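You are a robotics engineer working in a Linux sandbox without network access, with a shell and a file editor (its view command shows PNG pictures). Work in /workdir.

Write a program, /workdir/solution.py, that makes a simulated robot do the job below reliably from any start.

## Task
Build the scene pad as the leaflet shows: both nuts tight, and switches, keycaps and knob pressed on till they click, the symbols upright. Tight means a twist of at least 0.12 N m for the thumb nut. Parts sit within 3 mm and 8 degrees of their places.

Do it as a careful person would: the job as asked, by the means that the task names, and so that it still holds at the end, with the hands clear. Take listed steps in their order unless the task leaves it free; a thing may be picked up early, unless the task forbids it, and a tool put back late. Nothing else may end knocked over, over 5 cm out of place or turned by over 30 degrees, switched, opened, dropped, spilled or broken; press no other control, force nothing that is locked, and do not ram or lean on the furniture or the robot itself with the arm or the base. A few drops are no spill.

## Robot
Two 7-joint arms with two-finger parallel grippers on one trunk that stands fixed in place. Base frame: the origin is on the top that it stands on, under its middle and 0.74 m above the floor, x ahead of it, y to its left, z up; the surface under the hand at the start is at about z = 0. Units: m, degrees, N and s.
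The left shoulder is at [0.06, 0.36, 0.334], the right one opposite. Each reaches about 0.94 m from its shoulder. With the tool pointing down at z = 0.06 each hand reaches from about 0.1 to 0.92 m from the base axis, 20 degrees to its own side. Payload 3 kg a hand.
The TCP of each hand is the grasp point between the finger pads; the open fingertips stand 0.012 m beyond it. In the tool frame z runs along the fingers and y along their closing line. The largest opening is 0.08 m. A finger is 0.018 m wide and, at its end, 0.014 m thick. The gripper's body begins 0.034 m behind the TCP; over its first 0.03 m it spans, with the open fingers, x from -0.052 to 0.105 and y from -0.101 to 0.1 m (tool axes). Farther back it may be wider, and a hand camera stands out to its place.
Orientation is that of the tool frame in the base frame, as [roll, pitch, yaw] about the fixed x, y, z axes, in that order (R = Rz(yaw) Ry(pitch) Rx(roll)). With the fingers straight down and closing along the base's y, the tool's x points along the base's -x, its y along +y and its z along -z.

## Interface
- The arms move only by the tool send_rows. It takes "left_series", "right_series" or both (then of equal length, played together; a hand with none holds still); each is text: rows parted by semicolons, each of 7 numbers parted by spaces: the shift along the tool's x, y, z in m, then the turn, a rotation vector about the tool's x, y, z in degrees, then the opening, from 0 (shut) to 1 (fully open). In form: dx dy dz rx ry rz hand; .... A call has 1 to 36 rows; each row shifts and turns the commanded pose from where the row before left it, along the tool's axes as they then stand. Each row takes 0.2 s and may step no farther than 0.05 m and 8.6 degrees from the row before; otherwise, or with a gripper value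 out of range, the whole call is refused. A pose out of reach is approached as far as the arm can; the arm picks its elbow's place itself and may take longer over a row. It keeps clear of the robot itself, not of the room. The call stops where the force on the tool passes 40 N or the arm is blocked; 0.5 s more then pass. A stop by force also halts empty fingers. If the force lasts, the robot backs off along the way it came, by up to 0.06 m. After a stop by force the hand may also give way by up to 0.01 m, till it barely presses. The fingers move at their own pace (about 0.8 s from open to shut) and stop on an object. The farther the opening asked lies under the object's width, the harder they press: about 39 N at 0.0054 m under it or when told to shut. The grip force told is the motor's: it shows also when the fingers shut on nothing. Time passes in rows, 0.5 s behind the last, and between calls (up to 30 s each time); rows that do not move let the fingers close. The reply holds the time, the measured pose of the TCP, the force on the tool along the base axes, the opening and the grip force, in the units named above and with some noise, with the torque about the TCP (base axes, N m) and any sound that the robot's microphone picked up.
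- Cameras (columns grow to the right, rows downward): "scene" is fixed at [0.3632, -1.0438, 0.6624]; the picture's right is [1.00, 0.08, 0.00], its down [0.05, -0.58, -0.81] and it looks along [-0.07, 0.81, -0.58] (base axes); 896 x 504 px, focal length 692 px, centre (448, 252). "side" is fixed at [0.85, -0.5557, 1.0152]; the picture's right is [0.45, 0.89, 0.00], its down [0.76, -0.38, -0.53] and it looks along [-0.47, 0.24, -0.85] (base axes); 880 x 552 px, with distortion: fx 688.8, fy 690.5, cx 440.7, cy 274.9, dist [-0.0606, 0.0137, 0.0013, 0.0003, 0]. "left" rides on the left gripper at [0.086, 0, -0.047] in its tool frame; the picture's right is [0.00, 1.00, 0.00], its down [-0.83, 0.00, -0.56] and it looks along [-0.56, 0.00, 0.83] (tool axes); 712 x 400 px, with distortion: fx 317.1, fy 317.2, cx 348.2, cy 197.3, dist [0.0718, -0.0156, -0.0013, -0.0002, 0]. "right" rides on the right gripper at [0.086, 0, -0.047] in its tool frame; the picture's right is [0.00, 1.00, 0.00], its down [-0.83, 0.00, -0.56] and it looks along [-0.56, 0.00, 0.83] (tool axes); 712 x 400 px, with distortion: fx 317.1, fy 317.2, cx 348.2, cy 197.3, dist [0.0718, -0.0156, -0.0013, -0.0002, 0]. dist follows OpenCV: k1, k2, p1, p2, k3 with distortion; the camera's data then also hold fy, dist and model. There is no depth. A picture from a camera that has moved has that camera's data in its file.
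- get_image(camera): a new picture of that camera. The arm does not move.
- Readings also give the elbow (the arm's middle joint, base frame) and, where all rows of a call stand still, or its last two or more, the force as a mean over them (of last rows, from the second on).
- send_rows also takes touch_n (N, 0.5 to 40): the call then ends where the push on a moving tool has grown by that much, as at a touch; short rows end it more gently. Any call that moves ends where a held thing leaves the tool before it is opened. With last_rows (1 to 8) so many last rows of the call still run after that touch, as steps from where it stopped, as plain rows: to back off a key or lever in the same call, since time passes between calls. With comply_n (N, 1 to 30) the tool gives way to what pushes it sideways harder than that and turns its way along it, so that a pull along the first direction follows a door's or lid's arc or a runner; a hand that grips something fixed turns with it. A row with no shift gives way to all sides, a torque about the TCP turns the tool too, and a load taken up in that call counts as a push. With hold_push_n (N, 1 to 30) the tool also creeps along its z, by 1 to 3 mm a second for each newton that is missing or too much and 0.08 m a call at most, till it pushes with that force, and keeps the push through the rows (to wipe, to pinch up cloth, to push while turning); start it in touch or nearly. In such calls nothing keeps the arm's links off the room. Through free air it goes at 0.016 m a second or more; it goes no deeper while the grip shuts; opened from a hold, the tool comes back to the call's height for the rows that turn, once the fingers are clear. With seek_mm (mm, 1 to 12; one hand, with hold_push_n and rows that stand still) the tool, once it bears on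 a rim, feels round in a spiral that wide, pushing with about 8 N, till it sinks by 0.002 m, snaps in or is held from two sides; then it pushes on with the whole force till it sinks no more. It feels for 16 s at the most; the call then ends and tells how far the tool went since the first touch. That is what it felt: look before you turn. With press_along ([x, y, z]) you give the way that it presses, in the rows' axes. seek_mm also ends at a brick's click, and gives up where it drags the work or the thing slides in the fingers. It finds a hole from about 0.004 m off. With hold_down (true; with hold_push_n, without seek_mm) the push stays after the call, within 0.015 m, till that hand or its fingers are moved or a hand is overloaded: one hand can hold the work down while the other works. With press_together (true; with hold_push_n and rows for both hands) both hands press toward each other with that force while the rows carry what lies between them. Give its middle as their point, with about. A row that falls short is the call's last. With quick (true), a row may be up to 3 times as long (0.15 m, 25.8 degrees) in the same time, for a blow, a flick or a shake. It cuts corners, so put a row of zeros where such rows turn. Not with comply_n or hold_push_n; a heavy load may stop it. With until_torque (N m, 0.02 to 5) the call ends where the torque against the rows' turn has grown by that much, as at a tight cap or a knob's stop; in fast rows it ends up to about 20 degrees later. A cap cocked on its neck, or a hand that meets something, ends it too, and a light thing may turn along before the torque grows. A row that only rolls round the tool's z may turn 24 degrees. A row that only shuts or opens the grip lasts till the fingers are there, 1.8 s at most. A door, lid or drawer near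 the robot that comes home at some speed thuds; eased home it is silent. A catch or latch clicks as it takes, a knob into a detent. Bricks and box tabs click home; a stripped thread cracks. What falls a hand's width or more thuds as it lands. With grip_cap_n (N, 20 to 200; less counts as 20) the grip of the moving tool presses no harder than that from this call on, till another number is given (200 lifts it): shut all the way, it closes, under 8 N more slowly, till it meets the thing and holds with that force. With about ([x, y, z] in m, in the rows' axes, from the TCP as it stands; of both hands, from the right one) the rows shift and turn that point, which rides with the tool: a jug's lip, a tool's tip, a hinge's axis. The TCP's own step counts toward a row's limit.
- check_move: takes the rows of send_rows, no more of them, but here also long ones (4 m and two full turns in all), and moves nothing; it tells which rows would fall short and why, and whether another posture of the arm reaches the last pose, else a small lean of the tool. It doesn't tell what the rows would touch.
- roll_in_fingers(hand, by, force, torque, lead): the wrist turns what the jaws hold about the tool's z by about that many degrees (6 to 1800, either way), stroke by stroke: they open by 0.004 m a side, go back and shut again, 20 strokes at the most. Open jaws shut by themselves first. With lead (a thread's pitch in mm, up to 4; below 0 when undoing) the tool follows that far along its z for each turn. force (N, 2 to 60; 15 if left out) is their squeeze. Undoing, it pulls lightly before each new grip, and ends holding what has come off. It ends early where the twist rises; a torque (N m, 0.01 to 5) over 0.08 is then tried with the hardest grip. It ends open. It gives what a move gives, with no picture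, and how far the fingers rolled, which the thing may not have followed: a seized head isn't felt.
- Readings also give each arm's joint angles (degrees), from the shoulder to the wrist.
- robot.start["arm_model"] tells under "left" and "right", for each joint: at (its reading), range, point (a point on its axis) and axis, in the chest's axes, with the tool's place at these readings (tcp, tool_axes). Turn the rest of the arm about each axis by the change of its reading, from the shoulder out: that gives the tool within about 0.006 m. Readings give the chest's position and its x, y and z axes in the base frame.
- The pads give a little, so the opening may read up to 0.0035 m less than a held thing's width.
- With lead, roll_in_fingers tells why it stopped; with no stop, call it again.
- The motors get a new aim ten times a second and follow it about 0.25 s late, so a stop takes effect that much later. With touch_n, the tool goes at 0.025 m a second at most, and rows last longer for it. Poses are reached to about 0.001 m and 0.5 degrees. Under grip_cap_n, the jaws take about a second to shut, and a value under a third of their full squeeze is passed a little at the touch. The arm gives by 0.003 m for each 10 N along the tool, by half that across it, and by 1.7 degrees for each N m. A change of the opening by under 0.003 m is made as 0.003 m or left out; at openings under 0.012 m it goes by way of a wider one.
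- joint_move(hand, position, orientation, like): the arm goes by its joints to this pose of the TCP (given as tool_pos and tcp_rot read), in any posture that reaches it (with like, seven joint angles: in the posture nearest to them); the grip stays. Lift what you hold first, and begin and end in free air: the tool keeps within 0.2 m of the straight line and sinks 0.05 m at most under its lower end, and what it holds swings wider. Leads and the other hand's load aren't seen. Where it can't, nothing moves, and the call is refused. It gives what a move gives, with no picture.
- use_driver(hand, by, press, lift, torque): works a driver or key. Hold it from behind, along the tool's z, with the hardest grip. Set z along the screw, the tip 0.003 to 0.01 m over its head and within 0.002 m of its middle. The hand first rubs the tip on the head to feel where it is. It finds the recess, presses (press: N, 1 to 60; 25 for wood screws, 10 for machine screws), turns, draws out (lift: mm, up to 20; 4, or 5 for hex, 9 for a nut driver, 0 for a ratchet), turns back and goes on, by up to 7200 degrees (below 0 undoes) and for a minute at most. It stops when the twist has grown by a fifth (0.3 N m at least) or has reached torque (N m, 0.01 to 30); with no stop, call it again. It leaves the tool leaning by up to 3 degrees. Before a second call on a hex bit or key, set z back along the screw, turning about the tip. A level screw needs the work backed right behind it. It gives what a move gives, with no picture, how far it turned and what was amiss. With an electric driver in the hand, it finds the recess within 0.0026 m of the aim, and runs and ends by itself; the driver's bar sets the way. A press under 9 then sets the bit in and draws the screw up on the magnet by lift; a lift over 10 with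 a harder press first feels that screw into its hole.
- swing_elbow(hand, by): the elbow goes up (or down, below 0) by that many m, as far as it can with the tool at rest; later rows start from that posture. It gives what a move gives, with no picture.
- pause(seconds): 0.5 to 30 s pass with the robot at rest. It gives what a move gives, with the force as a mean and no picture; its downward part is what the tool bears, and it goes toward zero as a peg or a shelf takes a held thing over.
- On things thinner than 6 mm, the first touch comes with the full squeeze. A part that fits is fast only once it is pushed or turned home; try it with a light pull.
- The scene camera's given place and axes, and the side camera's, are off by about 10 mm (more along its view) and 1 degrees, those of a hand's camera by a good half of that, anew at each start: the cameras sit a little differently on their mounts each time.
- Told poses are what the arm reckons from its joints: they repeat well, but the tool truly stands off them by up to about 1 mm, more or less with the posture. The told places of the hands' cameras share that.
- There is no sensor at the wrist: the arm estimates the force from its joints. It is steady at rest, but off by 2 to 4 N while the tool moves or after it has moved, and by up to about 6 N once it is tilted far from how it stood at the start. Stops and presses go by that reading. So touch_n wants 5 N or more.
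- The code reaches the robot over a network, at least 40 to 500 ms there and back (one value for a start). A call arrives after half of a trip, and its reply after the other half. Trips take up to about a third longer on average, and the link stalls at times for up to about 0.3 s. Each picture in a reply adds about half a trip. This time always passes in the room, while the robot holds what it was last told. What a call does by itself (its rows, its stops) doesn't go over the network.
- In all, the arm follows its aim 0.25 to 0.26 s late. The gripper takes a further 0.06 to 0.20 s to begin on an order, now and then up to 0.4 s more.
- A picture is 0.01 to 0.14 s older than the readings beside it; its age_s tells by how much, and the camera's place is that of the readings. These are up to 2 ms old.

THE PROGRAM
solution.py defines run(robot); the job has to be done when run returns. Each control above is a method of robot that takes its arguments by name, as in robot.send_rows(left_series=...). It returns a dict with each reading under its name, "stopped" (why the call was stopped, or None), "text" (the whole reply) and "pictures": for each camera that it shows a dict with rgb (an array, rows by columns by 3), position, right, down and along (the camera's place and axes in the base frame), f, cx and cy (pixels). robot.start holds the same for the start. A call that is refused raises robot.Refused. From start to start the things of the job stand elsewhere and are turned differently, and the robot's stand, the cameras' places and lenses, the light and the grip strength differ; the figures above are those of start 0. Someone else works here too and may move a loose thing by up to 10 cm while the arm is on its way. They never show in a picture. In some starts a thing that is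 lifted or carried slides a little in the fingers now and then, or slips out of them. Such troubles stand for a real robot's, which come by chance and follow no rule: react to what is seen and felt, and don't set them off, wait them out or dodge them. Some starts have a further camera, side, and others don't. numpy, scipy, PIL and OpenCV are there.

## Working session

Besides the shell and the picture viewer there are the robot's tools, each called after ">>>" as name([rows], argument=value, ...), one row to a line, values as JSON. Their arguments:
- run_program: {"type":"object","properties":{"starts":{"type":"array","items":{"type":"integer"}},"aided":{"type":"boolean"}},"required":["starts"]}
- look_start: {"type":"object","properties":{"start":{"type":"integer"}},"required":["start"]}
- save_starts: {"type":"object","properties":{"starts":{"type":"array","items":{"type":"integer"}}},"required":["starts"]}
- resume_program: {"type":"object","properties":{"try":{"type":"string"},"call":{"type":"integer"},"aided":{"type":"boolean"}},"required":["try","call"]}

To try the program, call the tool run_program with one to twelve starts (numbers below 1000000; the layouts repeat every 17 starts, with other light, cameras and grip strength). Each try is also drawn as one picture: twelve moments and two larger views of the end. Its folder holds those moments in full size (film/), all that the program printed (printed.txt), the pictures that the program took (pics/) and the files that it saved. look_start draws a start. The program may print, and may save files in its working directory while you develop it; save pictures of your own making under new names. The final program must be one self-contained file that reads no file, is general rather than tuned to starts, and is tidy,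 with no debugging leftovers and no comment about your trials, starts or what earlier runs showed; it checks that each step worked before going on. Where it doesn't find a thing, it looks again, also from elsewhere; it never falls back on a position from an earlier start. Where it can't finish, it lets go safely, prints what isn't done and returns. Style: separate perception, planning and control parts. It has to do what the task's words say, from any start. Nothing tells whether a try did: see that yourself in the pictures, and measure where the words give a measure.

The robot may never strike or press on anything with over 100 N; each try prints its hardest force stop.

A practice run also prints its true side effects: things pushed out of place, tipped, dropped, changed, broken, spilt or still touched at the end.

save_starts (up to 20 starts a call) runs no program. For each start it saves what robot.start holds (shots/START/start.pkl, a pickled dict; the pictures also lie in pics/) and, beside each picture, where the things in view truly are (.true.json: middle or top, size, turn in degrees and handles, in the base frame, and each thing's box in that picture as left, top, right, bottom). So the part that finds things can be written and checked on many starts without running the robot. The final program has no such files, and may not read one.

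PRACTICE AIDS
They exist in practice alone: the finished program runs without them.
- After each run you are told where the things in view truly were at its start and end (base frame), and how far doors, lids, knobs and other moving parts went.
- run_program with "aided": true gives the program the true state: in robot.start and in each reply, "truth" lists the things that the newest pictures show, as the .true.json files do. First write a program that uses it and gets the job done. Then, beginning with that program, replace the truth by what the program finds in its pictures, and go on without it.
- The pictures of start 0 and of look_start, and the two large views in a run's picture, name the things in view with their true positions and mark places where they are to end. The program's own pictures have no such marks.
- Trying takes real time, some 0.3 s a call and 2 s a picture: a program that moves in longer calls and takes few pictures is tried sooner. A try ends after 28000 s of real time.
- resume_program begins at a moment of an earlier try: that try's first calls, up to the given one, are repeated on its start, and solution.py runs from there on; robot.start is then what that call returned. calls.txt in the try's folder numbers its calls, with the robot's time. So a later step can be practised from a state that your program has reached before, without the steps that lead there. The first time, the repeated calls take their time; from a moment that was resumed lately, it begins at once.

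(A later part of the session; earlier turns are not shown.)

>>> run_program(starts=[0,1,2,4,5,6,7,8,9,10,11,13], aided=true)

```text
start 0: the program ran to its end; ended at 625 s after 363 calls; force stops 0; side effects: none; picture: runs/046_start0/film.png
truly, at the start (base frame, m): scene pad board middle [0.399, -0.084, 0.012], turned -39.0 degrees; switch plate middle [0.204, 0.007, 0.015], turned -23.0 degrees; thumb nut middle [0.428, -0.256, 0.006], turned 136.0 degrees; thumb nut middle [0.505, -0.188, 0.006], turned 92.0 degrees; key switch middle [0.317, -0.329, 0.008], turned -54.0 degrees; key switch middle [0.395, -0.42, 0.008], turned 49.0 degrees; key switch middle [0.464, -0.313, 0.008], turned 138.0 degrees; key switch middle [0.433, -0.211, 0.008], turned -68.0 degrees; key switch middle [0.258, -0.416, 0.008], turned 111.0 degrees; key switch middle [0.223, -0.282, 0.008], turned 42.0 degrees; record keycap middle [0.217, -0.465, 0.005], turned -7.0 degrees; play keycap middle [0.55, -0.365, 0.005], turned 21.0 degrees; pause keycap middle [0.492, -0.407, 0.005], turned -6.0 degrees; stop keycap middle [0.399, -0.285, 0.005], turned 77.0 degrees; plus keycap middle [0.347, -0.402, 0.005], turned 143.0 degrees; minus keycap middle [0.555, -0.211, 0.005], turned 10.0 degrees
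truly, at the end (base frame, m): scene pad board middle [0.399, -0.084, 0.012], turned -39.0 degrees; switch plate middle [0.204, 0.011, 0.015], turned -22.0 degrees; thumb nut middle [0.335, -0.132, 0.006], turned -161.0 degrees; thumb nut middle [0.505, -0.188, 0.006], turned 92.0 degrees; key switch middle [0.317, -0.329, 0.008], turned -54.0 degrees; key switch middle [0.395, -0.42, 0.008], turned 49.0 degrees; key switch middle [0.464, -0.313, 0.008], turned 138.0 degrees; key switch middle [0.433, -0.211, 0.008], turned -68.0 degrees; key switch middle [0.258, -0.416, 0.008], turned 111.0 degrees; key switch middle [0.38, -0.174, 0.008], turned -45.0 degrees; record keycap middle [0.217, -0.465, 0.005], turned -7.0 degrees; play keycap middle [0.55, -0.365, 0.005], turned 21.0 degrees; pause keycap middle [0.492, -0.407, 0.005], turned -6.0 degrees; stop keycap middle [0.399, -0.285, 0.005], turned 77.0 degrees; plus keycap middle [0.5, -0.252, 0.005], turned -124.0 degrees; minus keycap middle [0.555, -0.211, 0.005], turned 10.0 degrees
switch toppled -> switch/fallen0 | true [(104, 7.0)] pic 26 t 194
switch inverted -> None | true [(180, 8.0)] pic 37 t 287
plus toppled -> plus/fallen0 | true [(100, 8.0)] pic 44 t 346
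plus inverted -> plus/fallen1 | true [(180, 5.0)] pic 50 t 410
plus back -> plus/fallen0 | true [(100, 8.0)] pic 56 t 456
plus back -> plus | true [(0, 5.0)] pic 62 t 514
knob setback the knob isn't where it was
nut setback not rolled

start 1: the program ran to its end; ended at 463 s after 291 calls; force stops 0; side effects: pad key2 is still touched; picture: runs/046_start1/film.png
truly, at the start (base frame, m): scene pad board middle [0.281, 0.378, 0.012], turned 52.0 degrees; switch plate middle [0.5, 0.301, 0.015], turned -134.0 degrees; thumb nut middle [0.325, 0.075, 0.006], turned -156.0 degrees; thumb nut middle [0.174, 0.118, 0.006], turned 171.0 degrees; key switch middle [0.375, 0.085, 0.008], turned 2.0 degrees; key switch middle [0.269, -0.013, 0.008], turned 82.0 degrees; key switch middle [0.112, 0.059, 0.008], turned -19.0 degrees; key switch middle [0.201, 0.23, 0.008], turned -178.0 degrees; record keycap middle [0.385, 0.286, 0.005], turned -98.0 degrees; play keycap middle [0.172, -0.02, 0.005], turned -25.0 degrees; pause keycap middle [0.144, -0.055, 0.005], turned -37.0 degrees; stop keycap middle [0.209, -0.055, 0.005], turned 101.0 degrees; plus keycap middle [0.398, 0.187, 0.005], turned 166.0 degrees; minus keycap middle [0.198, 0.303, 0.005], turned -107.0 degrees; volume knob middle [0.063, 0.052, 0.008], turned -125.0 degrees; leaflet middle [0.583, 0.047, 0.133], turned -143.0 degrees
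truly, at the end (base frame, m): scene pad board middle [0.281, 0.378, 0.012], turned 52.0 degrees; switch plate middle [0.5, 0.301, 0.015], turned -134.0 degrees; thumb nut middle [0.36, 0.135, 0.006], turned 30.0 degrees; thumb nut middle [0.174, 0.118, 0.006], turned 171.0 degrees; key switch middle [0.375, 0.085, 0.008], turned 2.0 degrees; key switch middle [0.269, -0.013, 0.008], turned 82.0 degrees; key switch middle [0.112, 0.059, 0.008], turned -19.0 degrees; key switch middle [0.374, -0.107, 0.008], turned -153.0 degrees; key switch middle [0.254, 0.049, 0.007], turned 45.0 degrees; record keycap middle [0.385, 0.286, 0.005], turned -98.0 degrees; play keycap middle [0.172, -0.02, 0.005], turned -25.0 degrees; pause keycap middle [0.251, -0.069, 0.075], turned 121.0 degrees; stop keycap middle [0.209, -0.055, 0.005], turned 101.0 degrees; plus keycap middle [0.398, 0.187, 0.005], turned 166.0 degrees; minus keycap middle [0.198, 0.303, 0.005], turned -107.0 degrees; volume knob middle [0.303, 0.079, 0.008], turned 57.0 degrees
switch toppled -> None | true [(104, 7.0)] pic 26 t 165
nut toppled -> nut/fallen0 | true [(90, 9.0)] pic 33 t 217
nut inverted -> nut | true [(0, 6.0)] pic 39 t 268
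knob setback not rolled
pause setback the free spot is taken

start 2: the program ran to its end; ended at 486 s after 287 calls; force stops 0; side effects: none; picture: runs/046_start2/film.png
truly, at the start (base frame, m): scene pad board middle [0.162, 0.097, 0.012], turned 126.0 degrees; switch plate middle [0.396, 0.053, 0.015], turned -97.0 degrees; thumb nut middle [0.361, -0.128, 0.006], turned 57.0 degrees; thumb nut middle [0.152, -0.181, 0.006], turned 160.0 degrees; key switch middle [0.055, -0.121, 0.008], turned 6.0 degrees; key switch middle [0.21, -0.261, 0.008], turned -79.0 degrees; key switch middle [0.423, -0.143, 0.008], turned -106.0 degrees; key switch middle [0.195, -0.162, 0.008], turned -18.0 degrees; key switch middle [0.266, -0.37, 0.008], turned -110.0 degrees; key switch middle [0.204, -0.198, 0.008], turned -80.0 degrees; record keycap middle [0.153, -0.262, 0.005], turned 172.0 degrees; play keycap middle [0.324, -0.429, 0.005], turned 5.0 degrees; pause keycap middle [0.101, -0.117, 0.005], turned -40.0 degrees; stop keycap middle [0.409, -0.196, 0.005], turned -161.0 degrees; plus keycap middle [0.225, -0.484, 0.005], turned -136.0 degrees; minus keycap middle [0.333, -0.319, 0.005], turned 127.0 degrees
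truly, at the end (base frame, m): scene pad board middle [0.162, 0.097, 0.012], turned 126.0 degrees; switch plate middle [0.396, 0.053, 0.015], turned -97.0 degrees; thumb nut middle [0.352, -0.191, 0.009], turned 179.0 degrees; thumb nut middle [0.152, -0.181, 0.006], turned 160.0 degrees; key switch middle [0.055, -0.121, 0.008], turned 6.0 degrees; key switch middle [0.21, -0.261, 0.008], turned -79.0 degrees; key switch middle [0.423, -0.143, 0.008], turned -106.0 degrees; key switch middle [0.334, -0.03, 0.007], turned -91.0 degrees; key switch middle [0.266, -0.37, 0.008], turned -110.0 degrees; key switch middle [0.204, -0.198, 0.008], turned -80.0 degrees; record keycap middle [0.358, -0.13, 0.005], turned 179.0 degrees; play keycap middle [0.324, -0.429, 0.005], turned 5.0 degrees; pause keycap middle [0.101, -0.117, 0.005], turned -40.0 degrees; stop keycap middle [0.409, -0.196, 0.005], turned -161.0 degrees; plus keycap middle [0.225, -0.484, 0.005], turned -136.0 degrees; minus keycap middle [0.333, -0.319, 0.005], turned 127.0 degrees
Trying another way, as the left hand can't get at the knob this way.
knob toppled -> None | true [] pic 28 t 198
nut toppled -> None | true [(90, 9.0)] pic 40 t 289
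Trying another way, as the left hand can't get at the record this way.
record setback not rolled
switch toppled -> None | true [(104, 7.0)] pic 64 t 480

start 4: the program ran to its end; ended at 734 s after 426 calls; force stops 1, the hardest at 40 N; side effects: none; picture: runs/046_start4/film.png
truly, at the start (base frame, m): scene pad board middle [0.292, 0.008, 0.022], turned -99.0 degrees; switch plate middle [0.382, -0.007, 0.015], turned -99.0 degrees; thumb nut middle [0.193, -0.426, 0.006], turned -6.0 degrees; thumb nut middle [0.431, -0.505, 0.006], turned 161.0 degrees; key switch middle [0.347, -0.313, 0.008], turned 127.0 degrees; key switch middle [0.32, -0.452, 0.008], turned 169.0 degrees; key switch middle [0.366, -0.275, 0.008], turned -6.0 degrees; key switch middle [0.292, -0.412, 0.008], turned 111.0 degrees; key switch middle [0.427, -0.449, 0.008], turned -61.0 degrees; key switch middle [0.122, -0.575, 0.008], turned -152.0 degrees; record keycap middle [0.239, -0.386, 0.005], turned -61.0 degrees; play keycap middle [0.377, -0.475, 0.005], turned -75.0 degrees; pause keycap middle [0.395, -0.167, 0.005], turned -96.0 degrees; stop keycap middle [0.369, -0.382, 0.005], turned -124.0 degrees; plus keycap middle [0.157, -0.202, 0.005], turned -101.0 degrees; minus keycap middle [0.293, -0.53, 0.005], turned 35.0 degrees
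truly, at the end (base frame, m): scene pad board middle [0.292, 0.009, 0.022], turned -99.0 degrees; switch plate middle [0.383, 0.002, 0.015], turned -99.0 degrees; thumb nut middle [0.235, -0.093, 0.006], turned -79.0 degrees; thumb nut middle [0.431, -0.505, 0.006], turned 161.0 degrees; key switch middle [0.347, -0.313, 0.008], turned 127.0 degrees; key switch middle [0.32, -0.452, 0.008], turned 169.0 degrees; key switch middle [0.346, -0.132, 0.008], turned 0.0 degrees; key switch middle [0.292, -0.412, 0.008], turned 111.0 degrees; key switch middle [0.427, -0.449, 0.008], turned -61.0 degrees; key switch middle [0.122, -0.575, 0.008], turned -152.0 degrees; record keycap middle [0.239, -0.386, 0.005], turned -61.0 degrees; play keycap middle [0.377, -0.475, 0.005], turned -75.0 degrees; pause keycap middle [0.373, -0.167, 0.005], turned 100.0 degrees; stop keycap middle [0.369, -0.382, 0.005], turned -124.0 degrees; plus keycap middle [0.157, -0.202, 0.005], turned -101.0 degrees; minus keycap middle [0.293, -0.53, 0.005], turned 35.0 degrees
switch toppled -> switch/fallen0 | true [(104, 7.0)] pic 25 t 194
switch back -> switch | true [(0, 8.0)] pic 31 t 243
knob toppled -> knob | true [] pic 42 t 342
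pause toppled -> pause/fallen0 | true [(100, 8.0)] pic 49 t 398
pause inverted -> pause/fallen1 | true [] pic 60 t 488
pause back -> pause/fallen0 | true [(100, 8.0)] pic 66 t 544
pause back -> pause | true [(0, 5.0)] pic 77 t 637
Trying another way, as the right arm found no way.
nut toppled -> nut | true [(180, 6.0)] pic 88 t 732

start 5: the program ran to its end; ended at 509 s after 297 calls; force stops 0; side effects: pad knob is still touched; picture: runs/046_start5/film.png
truly, at the start (base frame, m): scene pad board middle [0.117, -0.095, 0.012], turned -90.0 degrees; switch plate middle [0.296, 0.035, 0.015], turned -91.0 degrees; thumb nut middle [0.461, -0.039, 0.006], turned 53.0 degrees; thumb nut middle [0.18, 0.123, 0.006], turned -60.0 degrees; key switch middle [0.414, -0.129, 0.008], turned -111.0 degrees; key switch middle [0.199, -0.38, 0.008], turned 108.0 degrees; key switch middle [0.327, -0.375, 0.008], turned 165.0 degrees; key switch middle [0.352, -0.444, 0.008], turned 112.0 degrees; key switch middle [0.424, -0.339, 0.008], turned -159.0 degrees; key switch middle [0.454, -0.255, 0.008], turned -97.0 degrees; record keycap middle [0.364, -0.169, 0.005], turned 87.0 degrees; play keycap middle [0.108, -0.483, 0.005], turned -44.0 degrees; pause keycap middle [0.243, -0.407, 0.005], turned -53.0 degrees; stop keycap middle [0.245, -0.512, 0.005], turned -67.0 degrees; plus keycap middle [0.443, -0.495, 0.005], turned -152.0 degrees; minus keycap middle [0.411, -0.072, 0.005], turned -40.0 degrees
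truly, at the end (base frame, m): 
pause setback the pause slipped out of the fingers
switch toppled -> switch/fallen0 | true [] pic 27 t 196
switch inverted -> switch | true [] pic 38 t 291
nut toppled -> nut/fallen0 | true [] pic 45 t 343
nut inverted -> nut | true [] pic 51 t 397
knob setback the left hand was stopped on its way

start 6: the program ran to its end; ended at 697 s after 406 calls; force stops 0; side effects: none; picture: runs/046_start6/film.png
truly, at the start (base frame, m): scene pad board middle [0.13, -0.166, 0.012], turned -98.0 degrees; switch plate middle [0.322, 0.006, 0.015], turned -92.0 degrees; thumb nut middle [0.347, -0.54, 0.006], turned -35.0 degrees; thumb nut middle [0.403, 0.05, 0.006], turned -98.0 degrees; key switch middle [0.094, -0.468, 0.008], turned 42.0 degrees; key switch middle [0.376, -0.432, 0.008], turned -113.0 degrees; key switch middle [0.306, -0.518, 0.008], turned -14.0 degrees; key switch middle [0.203, -0.414, 0.008], turned -42.0 degrees; key switch middle [0.402, -0.535, 0.008], turned -12.0 degrees; key switch middle [0.456, -0.507, 0.008], turned 111.0 degrees; record keycap middle [0.24, -0.543, 0.005], turned -154.0 degrees; play keycap middle [0.158, -0.588, 0.005], turned -101.0 degrees; pause keycap middle [0.331, -0.408, 0.005], turned 27.0 degrees; stop keycap middle [0.205, -0.148, 0.005], turned -59.0 degrees; plus keycap middle [0.186, -0.295, 0.005], turned 105.0 degrees; minus keycap middle [0.272, -0.418, 0.005], turned 103.0 degrees
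truly, at the end (base frame, m): 
switch toppled -> switch/fallen0 | true [(104, 7.0)] pic 25 t 203
switch setback the switch slipped out of the fingers
knob toppled -> None | true [] pic 40 t 338
play toppled -> play/fallen0 | true [(100, 8.0)] pic 63 t 478
play inverted -> play/fallen1 | true [(180, 5.0)] pic 74 t 562
play setback the play slipped out of the fingers
nut toppled -> None | true [] pic 88 t 693

start 7: the program ran to its end; ended at 732 s after 420 calls; force stops 0; side effects: none; picture: runs/046_start7/film.png
truly, at the start (base frame, m): scene pad board middle [0.155, 0.129, 0.012], turned -154.0 degrees; switch plate middle [0.394, 0.084, 0.015], turned -85.0 degrees; thumb nut middle [0.377, -0.43, 0.006], turned -163.0 degrees; thumb nut middle [0.119, -0.198, 0.006], turned 72.0 degrees; key switch middle [0.195, -0.161, 0.008], turned 14.0 degrees; key switch middle [0.29, -0.012, 0.008], turned -17.0 degrees; key switch middle [0.071, -0.181, 0.008], turned 39.0 degrees; key switch middle [0.282, -0.398, 0.008], turned 129.0 degrees; key switch middle [0.513, -0.462, 0.008], turned 39.0 degrees; key switch middle [0.294, -0.337, 0.008], turned -99.0 degrees; record keycap middle [0.314, -0.298, 0.005], turned 176.0 degrees; play keycap middle [0.197, -0.214, 0.005], turned 79.0 degrees; pause keycap middle [0.128, -0.251, 0.005], turned -96.0 degrees; stop keycap middle [0.388, -0.195, 0.005], turned -29.0 degrees; plus keycap middle [0.256, -0.287, 0.005], turned 24.0 degrees; minus keycap middle [0.452, -0.176, 0.005], turned 18.0 degrees
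truly, at the end (base frame, m): scene pad board middle [0.155, 0.129, 0.012], turned -154.0 degrees; switch plate middle [0.394, 0.084, 0.015], turned -85.0 degrees; thumb nut middle [0.377, -0.43, 0.006], turned -163.0 degrees; thumb nut middle [0.345, -0.031, 0.006], turned -174.0 degrees; key switch middle [0.374, -0.092, 0.007], turned 90.0 degrees; key switch middle [0.29, -0.012, 0.008], turned -17.0 degrees; key switch middle [0.071, -0.181, 0.008], turned 39.0 degrees; key switch middle [0.282, -0.398, 0.008], turned 129.0 degrees; key switch middle [0.513, -0.462, 0.008], turned 39.0 degrees; key switch middle [0.294, -0.337, 0.008], turned -99.0 degrees; record keycap middle [0.314, -0.298, 0.005], turned 176.0 degrees; play keycap middle [0.197, -0.214, 0.005], turned 79.0 degrees; pause keycap middle [0.128, -0.251, 0.005], turned -96.0 degrees; stop keycap middle [0.388, -0.195, 0.005], turned -29.0 degrees; plus keycap middle [0.218, -0.005, 0.005], turned 107.0 degrees; minus keycap middle [0.452, -0.176, 0.005], turned 18.0 degrees
switch toppled -> None | true [(104, 7.0)] pic 26 t 196
knob setback the knob isn't where it was
plus toppled -> plus/fallen0 | true [(100, 8.0)] pic 46 t 354
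plus inverted -> plus/fallen1 | true [] pic 52 t 403
plus back -> plus/fallen0 | true [(100, 8.0)] pic 63 t 492
plus back -> plus | true [(0, 5.0)] pic 74 t 586
nut toppled -> nut/fallen0 | true [(90, 9.0)] pic 85 t 682
nut back -> nut | true [(0, 6.0)] pic 91 t 732

start 8: the program ran to its end; ended at 368 s after 210 calls; force stops 0; side effects: none; picture: runs/046_start8/film.png
truly, at the start (base frame, m): scene pad board middle [0.202, 0.273, 0.012], turned -151.0 degrees; switch plate middle [0.5, 0.325, 0.015], turned -102.0 degrees; thumb nut middle [0.284, 0.318, 0.006], turned 59.0 degrees; thumb nut middle [0.178, 0.069, 0.006], turned -123.0 degrees; key switch middle [0.117, 0.013, 0.008], turned -58.0 degrees; key switch middle [0.12, 0.063, 0.008], turned 178.0 degrees; key switch middle [0.256, -0.072, 0.008], turned 169.0 degrees; key switch middle [0.357, 0.104, 0.008], turned 116.0 degrees; key switch middle [0.228, 0.03, 0.008], turned -44.0 degrees; key switch middle [0.072, 0.078, 0.008], turned 100.0 degrees; record keycap middle [0.44, 0.168, 0.005], turned 4.0 degrees; play keycap middle [-0.031, 0.104, 0.005], turned -67.0 degrees; pause keycap middle [0.129, -0.065, 0.005], turned -140.0 degrees; stop keycap middle [0.286, 0.041, 0.005], turned 87.0 degrees; plus keycap middle [0.469, 0.126, 0.005], turned -127.0 degrees; minus keycap middle [0.158, 0.129, 0.005], turned 101.0 degrees
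truly, at the end (base frame, m): scene pad board middle [0.202, 0.273, 0.012], turned -151.0 degrees; switch plate middle [0.5, 0.325, 0.015], turned -102.0 degrees; thumb nut middle [0.284, 0.318, 0.006], turned 59.0 degrees; thumb nut middle [0.346, 0.064, 0.006], turned -119.0 degrees; key switch middle [0.117, 0.013, 0.008], turned -58.0 degrees; key switch middle [0.12, 0.063, 0.008], turned 178.0 degrees; key switch middle [0.256, -0.072, 0.008], turned 169.0 degrees; key switch middle [0.35, 0.146, 0.007], turned 136.0 degrees; key switch middle [0.228, 0.03, 0.008], turned -44.0 degrees; key switch middle [0.072, 0.078, 0.008], turned 100.0 degrees; record keycap middle [0.414, 0.105, 0.005], turned 37.0 degrees; play keycap middle [-0.031, 0.104, 0.005], turned -67.0 degrees; pause keycap middle [0.129, -0.065, 0.005], turned -140.0 degrees; stop keycap middle [0.286, 0.041, 0.005], turned 87.0 degrees; plus keycap middle [0.469, 0.126, 0.005], turned -127.0 degrees; minus keycap middle [0.158, 0.129, 0.005], turned 101.0 degrees
switch setback the switch slipped out of the fingers
record setback the record isn't where it was
knob toppled -> None | true [] pic 34 t 247
nut setback not rolled

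start 9: the program ran to its end; ended at 694 s after 413 calls; force stops 0; side effects: pad key1 is still touched; picture: runs/046_start9/film.png
truly, at the start (base frame, m): scene pad board middle [0.07, 0.146, 0.012], turned 97.0 degrees; switch plate middle [0.363, 0.225, 0.015], turned -72.0 degrees; thumb nut middle [0.256, -0.164, 0.006], turned -44.0 degrees; thumb nut middle [0.165, -0.189, 0.006], turned -163.0 degrees; key switch middle [0.057, -0.205, 0.008], turned -146.0 degrees; key switch middle [0.371, -0.14, 0.008], turned 27.0 degrees; key switch middle [0.131, -0.264, 0.008], turned -165.0 degrees; key switch middle [0.373, -0.102, 0.008], turned -18.0 degrees; record keycap middle [0.114, -0.041, 0.005], turned -157.0 degrees; play keycap middle [0.399, -0.204, 0.005], turned -105.0 degrees; pause keycap middle [0.268, -0.24, 0.005], turned -145.0 degrees; stop keycap middle [0.143, -0.001, 0.005], turned 0.0 degrees; plus keycap middle [0.087, -0.082, 0.005], turned 142.0 degrees; volume knob middle [0.154, -0.074, 0.008], turned 25.0 degrees; leaflet middle [0.557, -0.018, 0.133], turned -83.0 degrees; parts rest middle [0.319, 0.211, 0.006], turned -72.0 degrees
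truly, at the end (base frame, m): scene pad board middle [0.07, 0.146, 0.012], turned 97.0 degrees; switch plate middle [0.363, 0.225, 0.015], turned -72.0 degrees; thumb nut middle [0.291, -0.101, 0.009], turned 0.0 degrees; thumb nut middle [0.165, -0.189, 0.006], turned -163.0 degrees; key switch middle [0.057, -0.205, 0.008], turned -146.0 degrees; key switch middle [0.301, -0.175, 0.008], turned 133.0 degrees; key switch middle [0.371, -0.14, 0.008], turned 27.0 degrees; key switch middle [0.131, -0.264, 0.008], turned -165.0 degrees; key switch middle [0.319, 0.009, 0.007], turned 142.0 degrees; key switch middle [0.368, 0.063, 0.008], turned 97.0 degrees; play keycap middle [0.272, -0.06, 0.079], turned 172.0 degrees; pause keycap middle [0.268, -0.24, 0.005], turned -145.0 degrees; stop keycap middle [0.143, -0.001, 0.005], turned 0.0 degrees; minus keycap middle [0.251, -0.401, 0.005], turned 71.0 degrees; volume knob middle [0.323, -0.04, 0.01], turned 171.0 degrees; scene pad base middle [0.225, 0.0, 0.017], turned -90.0 degrees
knob toppled -> None | true [] pic 28 t 200
nut toppled -> nut/fallen0 | true [(90, 9.0)] pic 40 t 288
nut setback the nut isn't where it was
switch toppled -> switch/fallen0 | true [(104, 7.0)] pic 53 t 382
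switch inverted -> switch/fallen1 | true [(144, 7.0)] pic 64 t 468
switch setback the switch isn't where it was
play toppled -> play/fallen0 | true [(100, 8.0)] pic 78 t 573
play inverted -> play/fallen1 | true [] pic 84 t 623
play setback the free spot is taken

start 10: the program ran to its end; ended at 678 s after 375 calls; force stops 0; side effects: none; picture: runs/046_start10/film.png
truly, at the start (base frame, m): scene pad board middle [0.194, 0.253, 0.016], turned 168.0 degrees; switch plate middle [0.323, 0.208, 0.015], turned -116.0 degrees; thumb nut middle [0.332, 0.069, 0.006], turned 174.0 degrees; thumb nut middle [0.027, -0.161, 0.006], turned -148.0 degrees; key switch middle [0.071, -0.169, 0.008], turned 129.0 degrees; key switch middle [0.131, -0.271, 0.008], turned -152.0 degrees; key switch middle [0.348, -0.305, 0.008], turned 162.0 degrees; key switch middle [0.048, 0.073, 0.008], turned -149.0 degrees; key switch middle [0.362, -0.37, 0.008], turned 118.0 degrees; key switch middle [0.4, 0.072, 0.008], turned -132.0 degrees; record keycap middle [0.211, -0.198, 0.005], turned -107.0 degrees; play keycap middle [0.117, 0.054, 0.005], turned 167.0 degrees; pause keycap middle [0.238, -0.371, 0.005], turned 57.0 degrees; stop keycap middle [0.131, -0.022, 0.005], turned 87.0 degrees; plus keycap middle [0.179, -0.148, 0.005], turned 171.0 degrees; minus keycap middle [0.169, -0.216, 0.005], turned 39.0 degrees
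truly, at the end (base frame, m): scene pad board middle [0.194, 0.253, 0.016], turned 168.0 degrees; switch plate middle [0.323, 0.208, 0.015], turned -116.0 degrees; thumb nut middle [0.384, 0.071, 0.009], turned 120.0 degrees; thumb nut middle [0.027, -0.161, 0.006], turned -148.0 degrees; key switch middle [0.071, -0.169, 0.008], turned 129.0 degrees; key switch middle [0.131, -0.271, 0.008], turned -152.0 degrees; key switch middle [0.348, -0.305, 0.008], turned 162.0 degrees; key switch middle [0.323, -0.039, 0.007], turned 89.0 degrees; key switch middle [0.362, -0.37, 0.008], turned 118.0 degrees; key switch middle [0.401, 0.074, 0.008], turned -133.0 degrees; record keycap middle [0.211, -0.198, 0.005], turned -107.0 degrees; play keycap middle [0.117, 0.054, 0.005], turned 167.0 degrees; pause keycap middle [0.238, -0.371, 0.005], turned 57.0 degrees; stop keycap middle [0.38, -0.14, 0.005], turned 89.0 degrees; plus keycap middle [0.179, -0.148, 0.005], turned 171.0 degrees; minus keycap middle [0.169, -0.216, 0.005], turned 39.0 degrees
nut toppled -> nut/fallen0 | true [(90, 9.0)] pic 26 t 197
nut setback the nut slipped out of the fingers
switch toppled -> switch/fallen0 | true [(104, 7.0)] pic 41 t 333
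switch setback the right arm found no way
Trying another way, as the fingers met something at the knob.
knob toppled -> knob | true [] pic 59 t 518
stop toppled -> stop/fallen0 | true [(100, 8.0)] pic 71 t 619
stop back -> stop | true [(0, 5.0)] pic 77 t 678

start 11: the program ran to its end; ended at 613 s after 381 calls; force stops 0; side effects: none; picture: runs/046_start11/film.png
truly, at the start (base frame, m): scene pad board middle [0.078, -0.175, 0.012], turned 69.0 degrees; switch plate middle [0.21, 0.054, 0.015], turned -30.0 degrees; thumb nut middle [0.207, -0.124, 0.006], turned 117.0 degrees; thumb nut middle [0.258, -0.46, 0.006], turned 159.0 degrees; key switch middle [0.248, -0.263, 0.008], turned 161.0 degrees; key switch middle [0.373, -0.375, 0.008], turned -39.0 degrees; key switch middle [0.458, -0.472, 0.008], turned -137.0 degrees; key switch middle [0.315, -0.355, 0.008], turned -150.0 degrees; key switch middle [0.276, -0.288, 0.008], turned 10.0 degrees; key switch middle [0.544, -0.282, 0.008], turned -59.0 degrees; record keycap middle [0.409, -0.477, 0.005], turned 32.0 degrees; play keycap middle [0.391, -0.175, 0.005], turned 51.0 degrees; pause keycap middle [0.491, -0.408, 0.005], turned -59.0 degrees; stop keycap middle [0.496, -0.175, 0.005], turned -124.0 degrees; plus keycap middle [0.481, -0.245, 0.005], turned 82.0 degrees; minus keycap middle [0.188, -0.217, 0.005], turned -180.0 degrees
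truly, at the end (base frame, m): scene pad board middle [0.078, -0.175, 0.012], turned 69.0 degrees; switch plate middle [0.21, 0.054, 0.015], turned -30.0 degrees; thumb nut middle [0.311, -0.099, 0.009], turned -134.0 degrees; thumb nut middle [0.258, -0.46, 0.006], turned 159.0 degrees; key switch middle [0.445, -0.161, 0.008], turned 45.0 degrees; key switch middle [0.458, -0.325, 0.008], turned -43.0 degrees; key switch middle [0.458, -0.472, 0.008], turned -137.0 degrees; key switch middle [0.315, -0.355, 0.008], turned -150.0 degrees; key switch middle [0.276, -0.288, 0.008], turned 10.0 degrees; key switch middle [0.544, -0.282, 0.008], turned -59.0 degrees; record keycap middle [0.443, -0.497, 0.005], turned -5.0 degrees; play keycap middle [0.391, -0.175, 0.005], turned 51.0 degrees; pause keycap middle [0.491, -0.408, 0.005], turned -59.0 degrees; stop keycap middle [0.496, -0.175, 0.005], turned -124.0 degrees; plus keycap middle [0.481, -0.245, 0.005], turned 82.0 degrees; minus keycap middle [0.188, -0.217, 0.005], turned -180.0 degrees
knob toppled -> None | true [] pic 26 t 182
switch toppled -> switch/fallen0 | true [(104, 7.0)] pic 38 t 289
switch inverted -> None | true [(180, 8.0)] pic 54 t 421
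nut toppled -> None | true [(90, 9.0)] pic 71 t 561
Trying another way, as the right arm found no way.
record setback the record slipped out of the fingers

start 13: the program ran to its end; ended at 514 s after 275 calls; force stops 0; side effects: none; picture: runs/046_start13/film.png
truly, at the start (base frame, m): scene pad board middle [0.11, -0.182, 0.012], turned -2.0 degrees; switch plate middle [0.422, -0.027, 0.015], turned -78.0 degrees; thumb nut middle [0.229, -0.507, 0.006], turned -152.0 degrees; thumb nut middle [0.174, -0.014, 0.006], turned 46.0 degrees; key switch middle [0.185, -0.475, 0.008], turned -19.0 degrees; key switch middle [0.295, -0.446, 0.008], turned -136.0 degrees; key switch middle [0.111, -0.593, 0.008], turned -4.0 degrees; key switch middle [0.319, -0.557, 0.008], turned -91.0 degrees; key switch middle [0.238, -0.378, 0.008], turned 152.0 degrees; key switch middle [0.349, -0.253, 0.008], turned 74.0 degrees; record keycap middle [0.397, -0.329, 0.005], turned -166.0 degrees; play keycap middle [0.232, -0.122, 0.005], turned -113.0 degrees; pause keycap middle [0.208, -0.259, 0.005], turned -162.0 degrees; stop keycap middle [0.435, -0.19, 0.005], turned 55.0 degrees; plus keycap middle [0.345, -0.445, 0.005], turned 11.0 degrees; minus keycap middle [0.413, -0.26, 0.005], turned 78.0 degrees
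truly, at the end (base frame, m): 
switch toppled -> switch/fallen0 | true [(104, 7.0)] pic 20 t 159
switch inverted -> None | true [(180, 8.0)] pic 26 t 211
nut toppled -> nut/fallen0 | true [(90, 9.0)] pic 38 t 322
nut setback the nut slipped out of the fingers
knob setback the knob isn't where it was
minus toppled -> minus/fallen0 | true [] pic 54 t 458
minus back -> minus | true [] pic 60 t 513
```

```bash
cd /workdir; wc -l src/*.py; cat src/a_head.py src/b_sight.py
```

```text
   126 src/a_head.py
   263 src/b_sight.py
   194 src/c_shapes.py
   213 src/c_spot.py
   180 src/c_watch.py
   111 src/d_kin.py
   157 src/e_room.py
   258 src/f_grasp.py
   230 src/g_hand.py
   561 src/h_job.py
  2293 total
"""Builds the scene pad with two arms, guided by the hand cameras.

The file has five parts: the product and rigid motions, perception, planning, control, and the job.
Lengths are in m and angles in degrees; poses are 4x4 matrices in the base frame unless named otherwise.
"""
import copy
import itertools
from collections import namedtuple
from contextlib import suppress
from functools import cached_property, partial, reduce

import cv2
import numpy as np
from numpy.linalg import inv, norm
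from scipy.ndimage import gaussian_filter, gaussian_filter1d, uniform_filter1d
from scipy.spatial import ConvexHull
from scipy.spatial.distance import cdist
from scipy.spatial.transform import Rotation

MM = 1e-3
SIDES = ("left", "right")

# ======================================================================================================
# The product. Pad frame: origin on the table under the base's middle, x to the right and y to the back
# as the leaflet's view from above shows it (the orange stripe is at the front).
# ======================================================================================================

DECK_Z = 14 * MM
BOARD_THICK = 1.6 * MM
PLATE_THICK = 5 * MM
PLATE_Z = DECK_Z + BOARD_THICK + PLATE_THICK
SHEET = (160 * MM, 58 * MM)                                 # length and width of both board and plate
STUDS = [(-70 * MM, 12 * MM), (70 * MM, 12 * MM)]
STUD_TOP = 34 * MM
SHAFT = (38 * MM, 0.0)
SHAFT_TOP = 37 * MM
KEYS = {
    "record": (-42 * MM, 17.5 * MM), "play": (-18 * MM, 17.5 * MM), "pause": (6 * MM, 17.5 * MM),
    "stop": (-42 * MM, -17.5 * MM), "plus": (-18 * MM, -17.5 * MM), "minus": (6 * MM, -17.5 * MM),
}
SWITCH_Z = PLATE_Z - 5 * MM                                 # underside of a switch that is home
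LEAFLET_WIDTH, LEAFLET_HEIGHT, LEAFLET_LEAN, LEAFLET_DEPTH = 0.42, 0.265, 0.13, 0.193


# ======================================================================================================
# Rigid motions
# ======================================================================================================

def frame(position=(0.0, 0.0, 0.0), rotation=np.eye(3)):
    pose = np.eye(4)
    pose[:3, :3], pose[:3, 3] = rotation, position
    return pose


def shift(x=0.0, y=0.0, z=0.0):
    return frame((x, y, z))


def turn(axis, degrees):
    """Rotation about "x", "y" or "z"; an array of angles gives an array of poses."""
    angle = np.radians(degrees)
    i, j = {"x": (1, 2), "y": (2, 0), "z": (0, 1)}[axis]
    pose = np.tile(np.eye(4), np.shape(angle) + (1, 1))
    pose[..., i, i] = pose[..., j, j] = np.cos(angle)
    pose[..., j, i], pose[..., i, j] = np.sin(angle), -np.sin(angle)
    return pose


def level(x, y, z=0.0, yaw=0.0):
    return shift(x, y, z) @ turn("z", yaw)


def twist(step):
    """The pose of a shift and a rotation vector, as six numbers."""
    return frame(step[:3], cv2.Rodrigues(np.radians(np.asarray(step[3:6], float)))[0])


def untwist(pose):
    return np.r_[pose[:3, 3], Rotation.from_matrix(pose[:3, :3]).as_rotvec(degrees=True)]


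def blend(a, b, share):
    return a @ twist(share * untwist(inv(a) @ b))


def apply(pose, points):
    return np.asarray(points) @ pose[:3, :3].T + pose[:3, 3]


def place_of(pose):
    return pose[:3, 3]


def yaw_of(pose):
    return np.degrees(np.arctan2(pose[1, 0], pose[0, 0]))


def tilt_of(pose):
    return np.degrees(np.arccos(min(1.0, abs(pose[2, 2]))))


def apart(a, b):
    """Level distance between two poses."""
    return norm(a[:2, 3] - b[:2, 3])


def raised(pose, height):
    return shift(z=height) @ pose


def backed(tool, height):
    """The pose that is that much higher, back along the fingers."""
    return tool @ shift(z=height / min(tool[2, 2], -0.5))


def wrap(degrees, period=360):
    return (degrees + period / 2) % period - period / 2


def unit(vectors):
    return vectors / (norm(vectors, axis=-1, keepdims=True) + 1e-12)


DOWN = turn("y", 180)                                       # fingers down, the camera looking along +x
FINGERTIP = 12.4 * MM                                       # how far the fingers reach beyond the TCP
FULL_OPENING = 0.08


# ======================================================================================================
# Perception: pictures, and models of edges that are fitted to them
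# ======================================================================================================

ROBOT = 2                                                   # marks the pixels that the robot may cover


class View:
    """One picture with its lens, the told pose of its camera and the correction of that pose."""

    def __init__(self, picture, fix=np.eye(4), tool=None):
        self.rgb = picture["rgb"].astype(np.float32)
        axes = np.column_stack([picture["right"], picture["down"], picture["along"]])
        self.told = frame(picture["position"], Rotation.from_matrix(axes).as_matrix())
        self.fix, self.tool = fix, tool
        self.lens = np.array([[picture["f"], 0, picture["cx"]], [0, picture.get("fy", picture["f"]), picture["cy"]],
                              [0, 0, 1]], float)
        self.distortion = np.array(picture.get("dist", np.zeros(5)), float)
        self.hidden = np.zeros(self.rgb.shape[:2], np.uint8)

    @property
    def camera(self):
        return self.told @ self.fix

    def pixels(self, points):
        """Pixels of points given in the camera's frame."""
        x, y = np.moveaxis(points[..., :2] / np.maximum(points[..., 2:], MM), -1, 0)
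        k1, k2, p1, p2, k3 = self.distortion
        r2 = np.minimum(x * x + y * y, 2.5)
        gain = 1 + r2 * (k1 + r2 * (k2 + r2 * k3))
        bent = np.stack([x * gain + 2 * p1 * x * y + p2 * (r2 + 2 * x * x),
                         y * gain + p1 * (r2 + 2 * y * y) + 2 * p2 * x * y], -1)
        return bent * np.diag(self.lens)[:2] + self.lens[:2, 2]

    def project(self, points):
        return self.pixels(apply(inv(self.camera), points))

    def sample(self, pixels, image=None):
        pixels = pixels.astype(np.float32)
        return cv2.remap(self.rgb if image is None else image, pixels[..., 0], pixels[..., 1], cv2.INTER_LINEAR,
                         borderMode=cv2.BORDER_REPLICATE)

    def shows(self, pixels, margin=4):
        size = np.array(self.hidden.shape[::-1])
        inside = ((pixels > margin) & (pixels < size - 1 - margin)).all(-1)
        u, v = np.moveaxis(np.clip(pixels, 0, size - 1).astype(int), -1, 0)
        return inside & (self.hidden[v, u] == 0)

    def hide(self, corners, margin=3):
        """Marks what a convex body, given in the base frame, covers."""
        points = apply(inv(self.camera), np.linspace(corners[:, None], corners, 16).reshape(-1, 3))
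        pixels = self.pixels(points[points[:, 2] > 0.01])
        if len(pixels):
            hull = cv2.convexHull(np.round(pixels).astype(np.int32))
            cv2.fillConvexPoly(self.hidden, hull, 1)
            cv2.polylines(self.hidden, [hull], True, 1, 2 * margin)

    def without(self, *bodies):
        view = copy.copy(self)
        view.hidden = self.hidden.copy()
        for corners in bodies:
            view.hide(corners)
        return view

    @cached_property
    def smooth(self):
        return cv2.GaussianBlur(self.rgb, (0, 0), 0.7)

    @cached_property
    def rays(self):
        """Directions, in the camera's frame, of every fourth pixel each way."""
        height, width = self.hidden.shape
        pixels = np.stack(np.meshgrid(np.arange(1.5, width, 4), np.arange(1.5, height, 4)), -1)
        flat = cv2.undistortPoints(pixels.reshape(-1, 1, 2), self.lens, self.distortion).reshape(pixels.shape)
        return unit(np.dstack([flat, np.ones(flat.shape[:2])]))

    def hide_balls(self, balls, margin):
        middles, radii = apply(inv(self.camera), balls[:, :3]), balls[:, 3] + margin
        distances = norm(middles, axis=1)
        outside = distances > radii
        covered = self.rays @ unit(middles[outside]).T > np.sqrt(1 - (radii / distances)[outside] ** 2)
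        self.hidden |= ROBOT * cv2.resize(covered.any(-1).astype(np.uint8), self.hidden.shape[::-1])

    def before_robot(self):
        """The view for a thing that is known to lie in front of the robot."""
        view = copy.copy(self)
        view.hidden = self.hidden % ROBOT
        return view

    def plan(self, image, points):
        """The image's values at points of the room, and zero where the view doesn't show them."""
        local = apply(inv(self.camera), points)
        pixels = self.pixels(local)
        shown = self.shows(pixels) & (local[..., 2] > 0.02)
        return self.sample(pixels, image) * shown.reshape(shown.shape + (1,) * (image.ndim - 2))

    @cached_property
    def tints(self):
        """For each pixel, against the table's grey: how much lighter, redder than green and yellower than blue."""
        small = self.rgb[2::4, 2::4]
        rays = self.rays @ self.camera[:3, :3].T
        spots = place_of(self.camera) + rays * (self.camera[2, 3] / np.maximum(-rays[..., 2:], 1e-3))
        grey = (np.ptp(small, axis=2) < 0.25 * small.mean(2)) & (small.mean(2) > 55) & (self.hidden[2::4, 2::4] == 0)
        near = grey & (np.abs(spots[..., :2] - (0.25, 0)) < (0.2, 0.4)).all(-1)
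        table = np.median(small[near if near.sum() > 300 else grey if grey.any() else ...].reshape(-1, 3), 0)
        mix = np.array([[1 / 3, 1 / 3, 1 / 3], [1, -1, 0], [0.5, 0.5, -1]])
        return (np.log((self.rgb + 15) / (table + 15)) @ mix.T).astype(np.float32)


# Points on edges, the edges' directions, points on their inner side, and the colour direction in which the
# inner side exceeds the outer.
Edges = namedtuple("Edges", "at along inner hue")

LIGHT = np.ones(3) / 3
DARK = -LIGHT
RED, GREEN, BLUE = np.array([1, -0.5, -0.5]), np.array([-1, 1, 0]), np.array([-1, 0, 1])
ORANGE, YELLOW = -BLUE, np.array([0.5, 0.5, -1])
PAPER = np.array([2, 0.6, -1.8])                            # against the table
SHINY = np.zeros(3)                                         # may be lighter or darker


def join(*sets):
    return Edges(*(np.concatenate(column) for column in zip(*sets)))


def pick(edges, which):
    return Edges(*(column[which] for column in edges))


def moved(pose, edges):
    return Edges(apply(pose, edges.at), edges.along @ pose[:3, :3].T, apply(pose, edges.inner), edges.hue)


def rectangle(length, width, x=0.0, y=0.0, z=0.0):
    """Corners, counterclockwise; the measures are in mm as in all shapes below."""
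    return (np.array([[-1, -1, 0], [1, -1, 0], [1, 1, 0], [-1, 1, 0]]) * [length / 2, width / 2, 0] + [x, y, z]) * MM


def square(side, x=0.0, y=0.0, z=0.0):
    return rectangle(side, side, x, y, z)


def circle(diameter, x=0.0, y=0.0, z=0.0, count=20):
    angle = (np.arange(count) + 0.5) * 2 * np.pi / count
    return (np.c_[np.cos(angle), np.sin(angle), 0 * angle] * diameter / 2 / np.cos(np.pi / count) + [x, y, z]) * MM


def strokes(starts, ends, inner, hue, spacing):
    counts = np.maximum(1, np.round(norm(ends - starts, axis=1) / (spacing * MM))).astype(int)
    k = np.repeat(np.arange(len(starts)), counts)
    share = (np.arange(len(k)) - (np.cumsum(counts) - counts)[k] + 0.5) / counts[k]
    return Edges(starts[k] + share[:, None] * (ends - starts)[k], unit(ends - starts)[k],
                 np.broadcast_to(inner, starts.shape)[k], np.tile(np.array(hue, float), (len(k), 1)))


def outline(corners, hue, spacing, eye=None, inset=0.0):
    """Sides of a level polygon with its inside to the left; with an eye, only those that hide their wall."""
    starts, ends = corners, np.roll(corners, -1, 0)
    along = unit(ends - starts)
    left = np.cross([0, 0, 1.0], along)
    keep = np.ones(len(starts), bool) if eye is None else ((eye - starts) * left).sum(1) > 0
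    return strokes((starts + inset * MM * along)[keep], (ends - inset * MM * along)[keep],
                   ((starts + ends) / 2 + MM * left)[keep], hue, spacing)


def flattened(points, eye):
    return (points - eye)[:, :2] / np.maximum(eye[2] - points[:, 2:], MM)


def silhouette(corners, hue, spacing, eye):
    """Outline of a convex body, as the eye above it sees it."""
    ring = corners[ConvexHull(flattened(corners, eye)).vertices]
    return strokes(ring, np.roll(ring, -1, 0), corners.mean(0), hue, spacing)


def silhouettes(bodies, eye):
    """Outlines of convex bodies, each with its hue, as far as the nearer ones don't hide them."""
    sets, covers = [], []
    for corners, hue in sorted(bodies, key=lambda body: norm(body[0].mean(0) - eye)):
        edges = silhouette(corners, hue, 1.5, eye)
        for cover in covers:
            edges = pick(edges, (flattened(edges.at, eye) @ cover[:, :2].T + cover[:, 2]).max(1) > 0)
        sets.append(edges)
        covers.append(ConvexHull(flattened(corners, eye)).equations)
    return join(*sets)


def in_picture(view, edges):
    """Those of the edges (in the camera's frame) that the view shows, with their pixels and outward normals."""
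    pixels = view.pixels(edges.at)
    normals = unit((view.pixels(edges.at + 0.1 * MM * edges.along) - pixels)[:, ::-1] * [1, -1])
    normals *= np.sign(((pixels - view.pixels(edges.inner)) * normals).sum(1))[:, None]
    shown = view.shows(pixels) & (edges.at[:, 2] > 0.02)
    return shown, pixels[shown], normals[shown]


def contrast(steps, hues):
    """How well colour steps suit the hues that are expected of them."""
    return np.where(hues.any(-1), (steps * hues).sum(-1), np.abs(steps.mean(-1)))


def trace(view, pixels, normals, hues, reach):
    """Offset and strength of the steepest colour step along each normal."""
    if not len(pixels):
        return np.zeros(0), np.zeros(0)
    offsets = np.arange(-reach - 2, reach + 2.01, 0.25)
    profile = view.sample(pixels[:, None] + offsets[:, None] * normals[:, None])
    slope = contrast(-4 * gaussian_filter1d(profile, 2.5, axis=1, order=1)[:, 7:-7], hues[:, None])
    before, here, after = slope[:, :-2], slope[:, 1:-1], slope[:, 2:]
    peaks = np.where((here >= before) & (here > after), here, 0)
    top = (np.arange(len(pixels)), peaks.argmax(1))
    fine = 0.125 * (before - after)[top] / np.minimum((before - 2 * here + after)[top], -1e-6)
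    return offsets[8:-8][top[1]] + np.clip(fine, -0.125, 0.125), peaks[top]


Fit = namedtuple("Fit", "values support count")
FAINT = 3.0                                                 # grey levels a pixel: weaker steps are no edges


def adjust(shape, views, in_camera, spreads, reaches):
    """Finds the values for which in_camera(view, values) lays the shape on the edges in the views.

    The values start at zero and are expected within their spreads; the search narrows through the reaches
    (pixels). The support is the share of the visible edge points that lie on an edge in the end.
    """
    spreads = np.asarray(spreads, float)
    values = np.zeros(len(spreads))
    for reach in reaches:
        misses, slopes, count = [], [], 0
        for view in views:
            pose = in_camera(view, values * spreads)
            edges = shape(place_of(inv(pose)))
            shown, pixels, normals = in_picture(view, moved(pose, edges))
            offsets, strengths = trace(view, pixels, normals, edges.hue[shown], reach)
            found, count = strengths > FAINT, count + len(pixels)
            nudged = [view.pixels(apply(in_camera(view, (values + 1e-4 * step) * spreads), edges.at[shown][found]))
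                      for step in np.eye(len(values))]
            slopes.append(((nudged - pixels[found]) * normals[found]).sum(-1).T / 1e-4)
            misses.append(-offsets[found])
        misses, slopes = np.concatenate(misses), np.concatenate(slopes)
        step = np.zeros(len(values))
        for _ in range(8):
            weights = 4 / (1 + ((misses + slopes @ step) / (0.15 * reach + 0.05)) ** 2)
            step = -np.linalg.solve(slopes.T @ (slopes * weights[:, None]) + np.eye(len(values)),
                                    slopes.T @ (weights * misses) + values)
        values += step
    return Fit(values * spreads, (np.abs(misses + slopes @ step) < 0.6).sum() / max(count, 1), count)


Sighting = namedtuple("Sighting", "pose support count")
ON_TABLE = (3 * MM, 3 * MM, 0.7 * MM, 0.1, 0.1, 5)


def settle(shape, views, guess, spreads=ON_TABLE, reaches=(5, 4, 3, 2, 1.5)):
    """The pose near the guess at which the shape fits the views."""
    fit = adjust(shape, views, lambda view, step: inv(view.camera) @ guess @ twist(step), spreads, reaches)
    return Sighting(guess @ twist(fit.values), fit.support, fit.count)


def best(sightings):
    return max(sightings, key=lambda sighting: sighting.support)
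```

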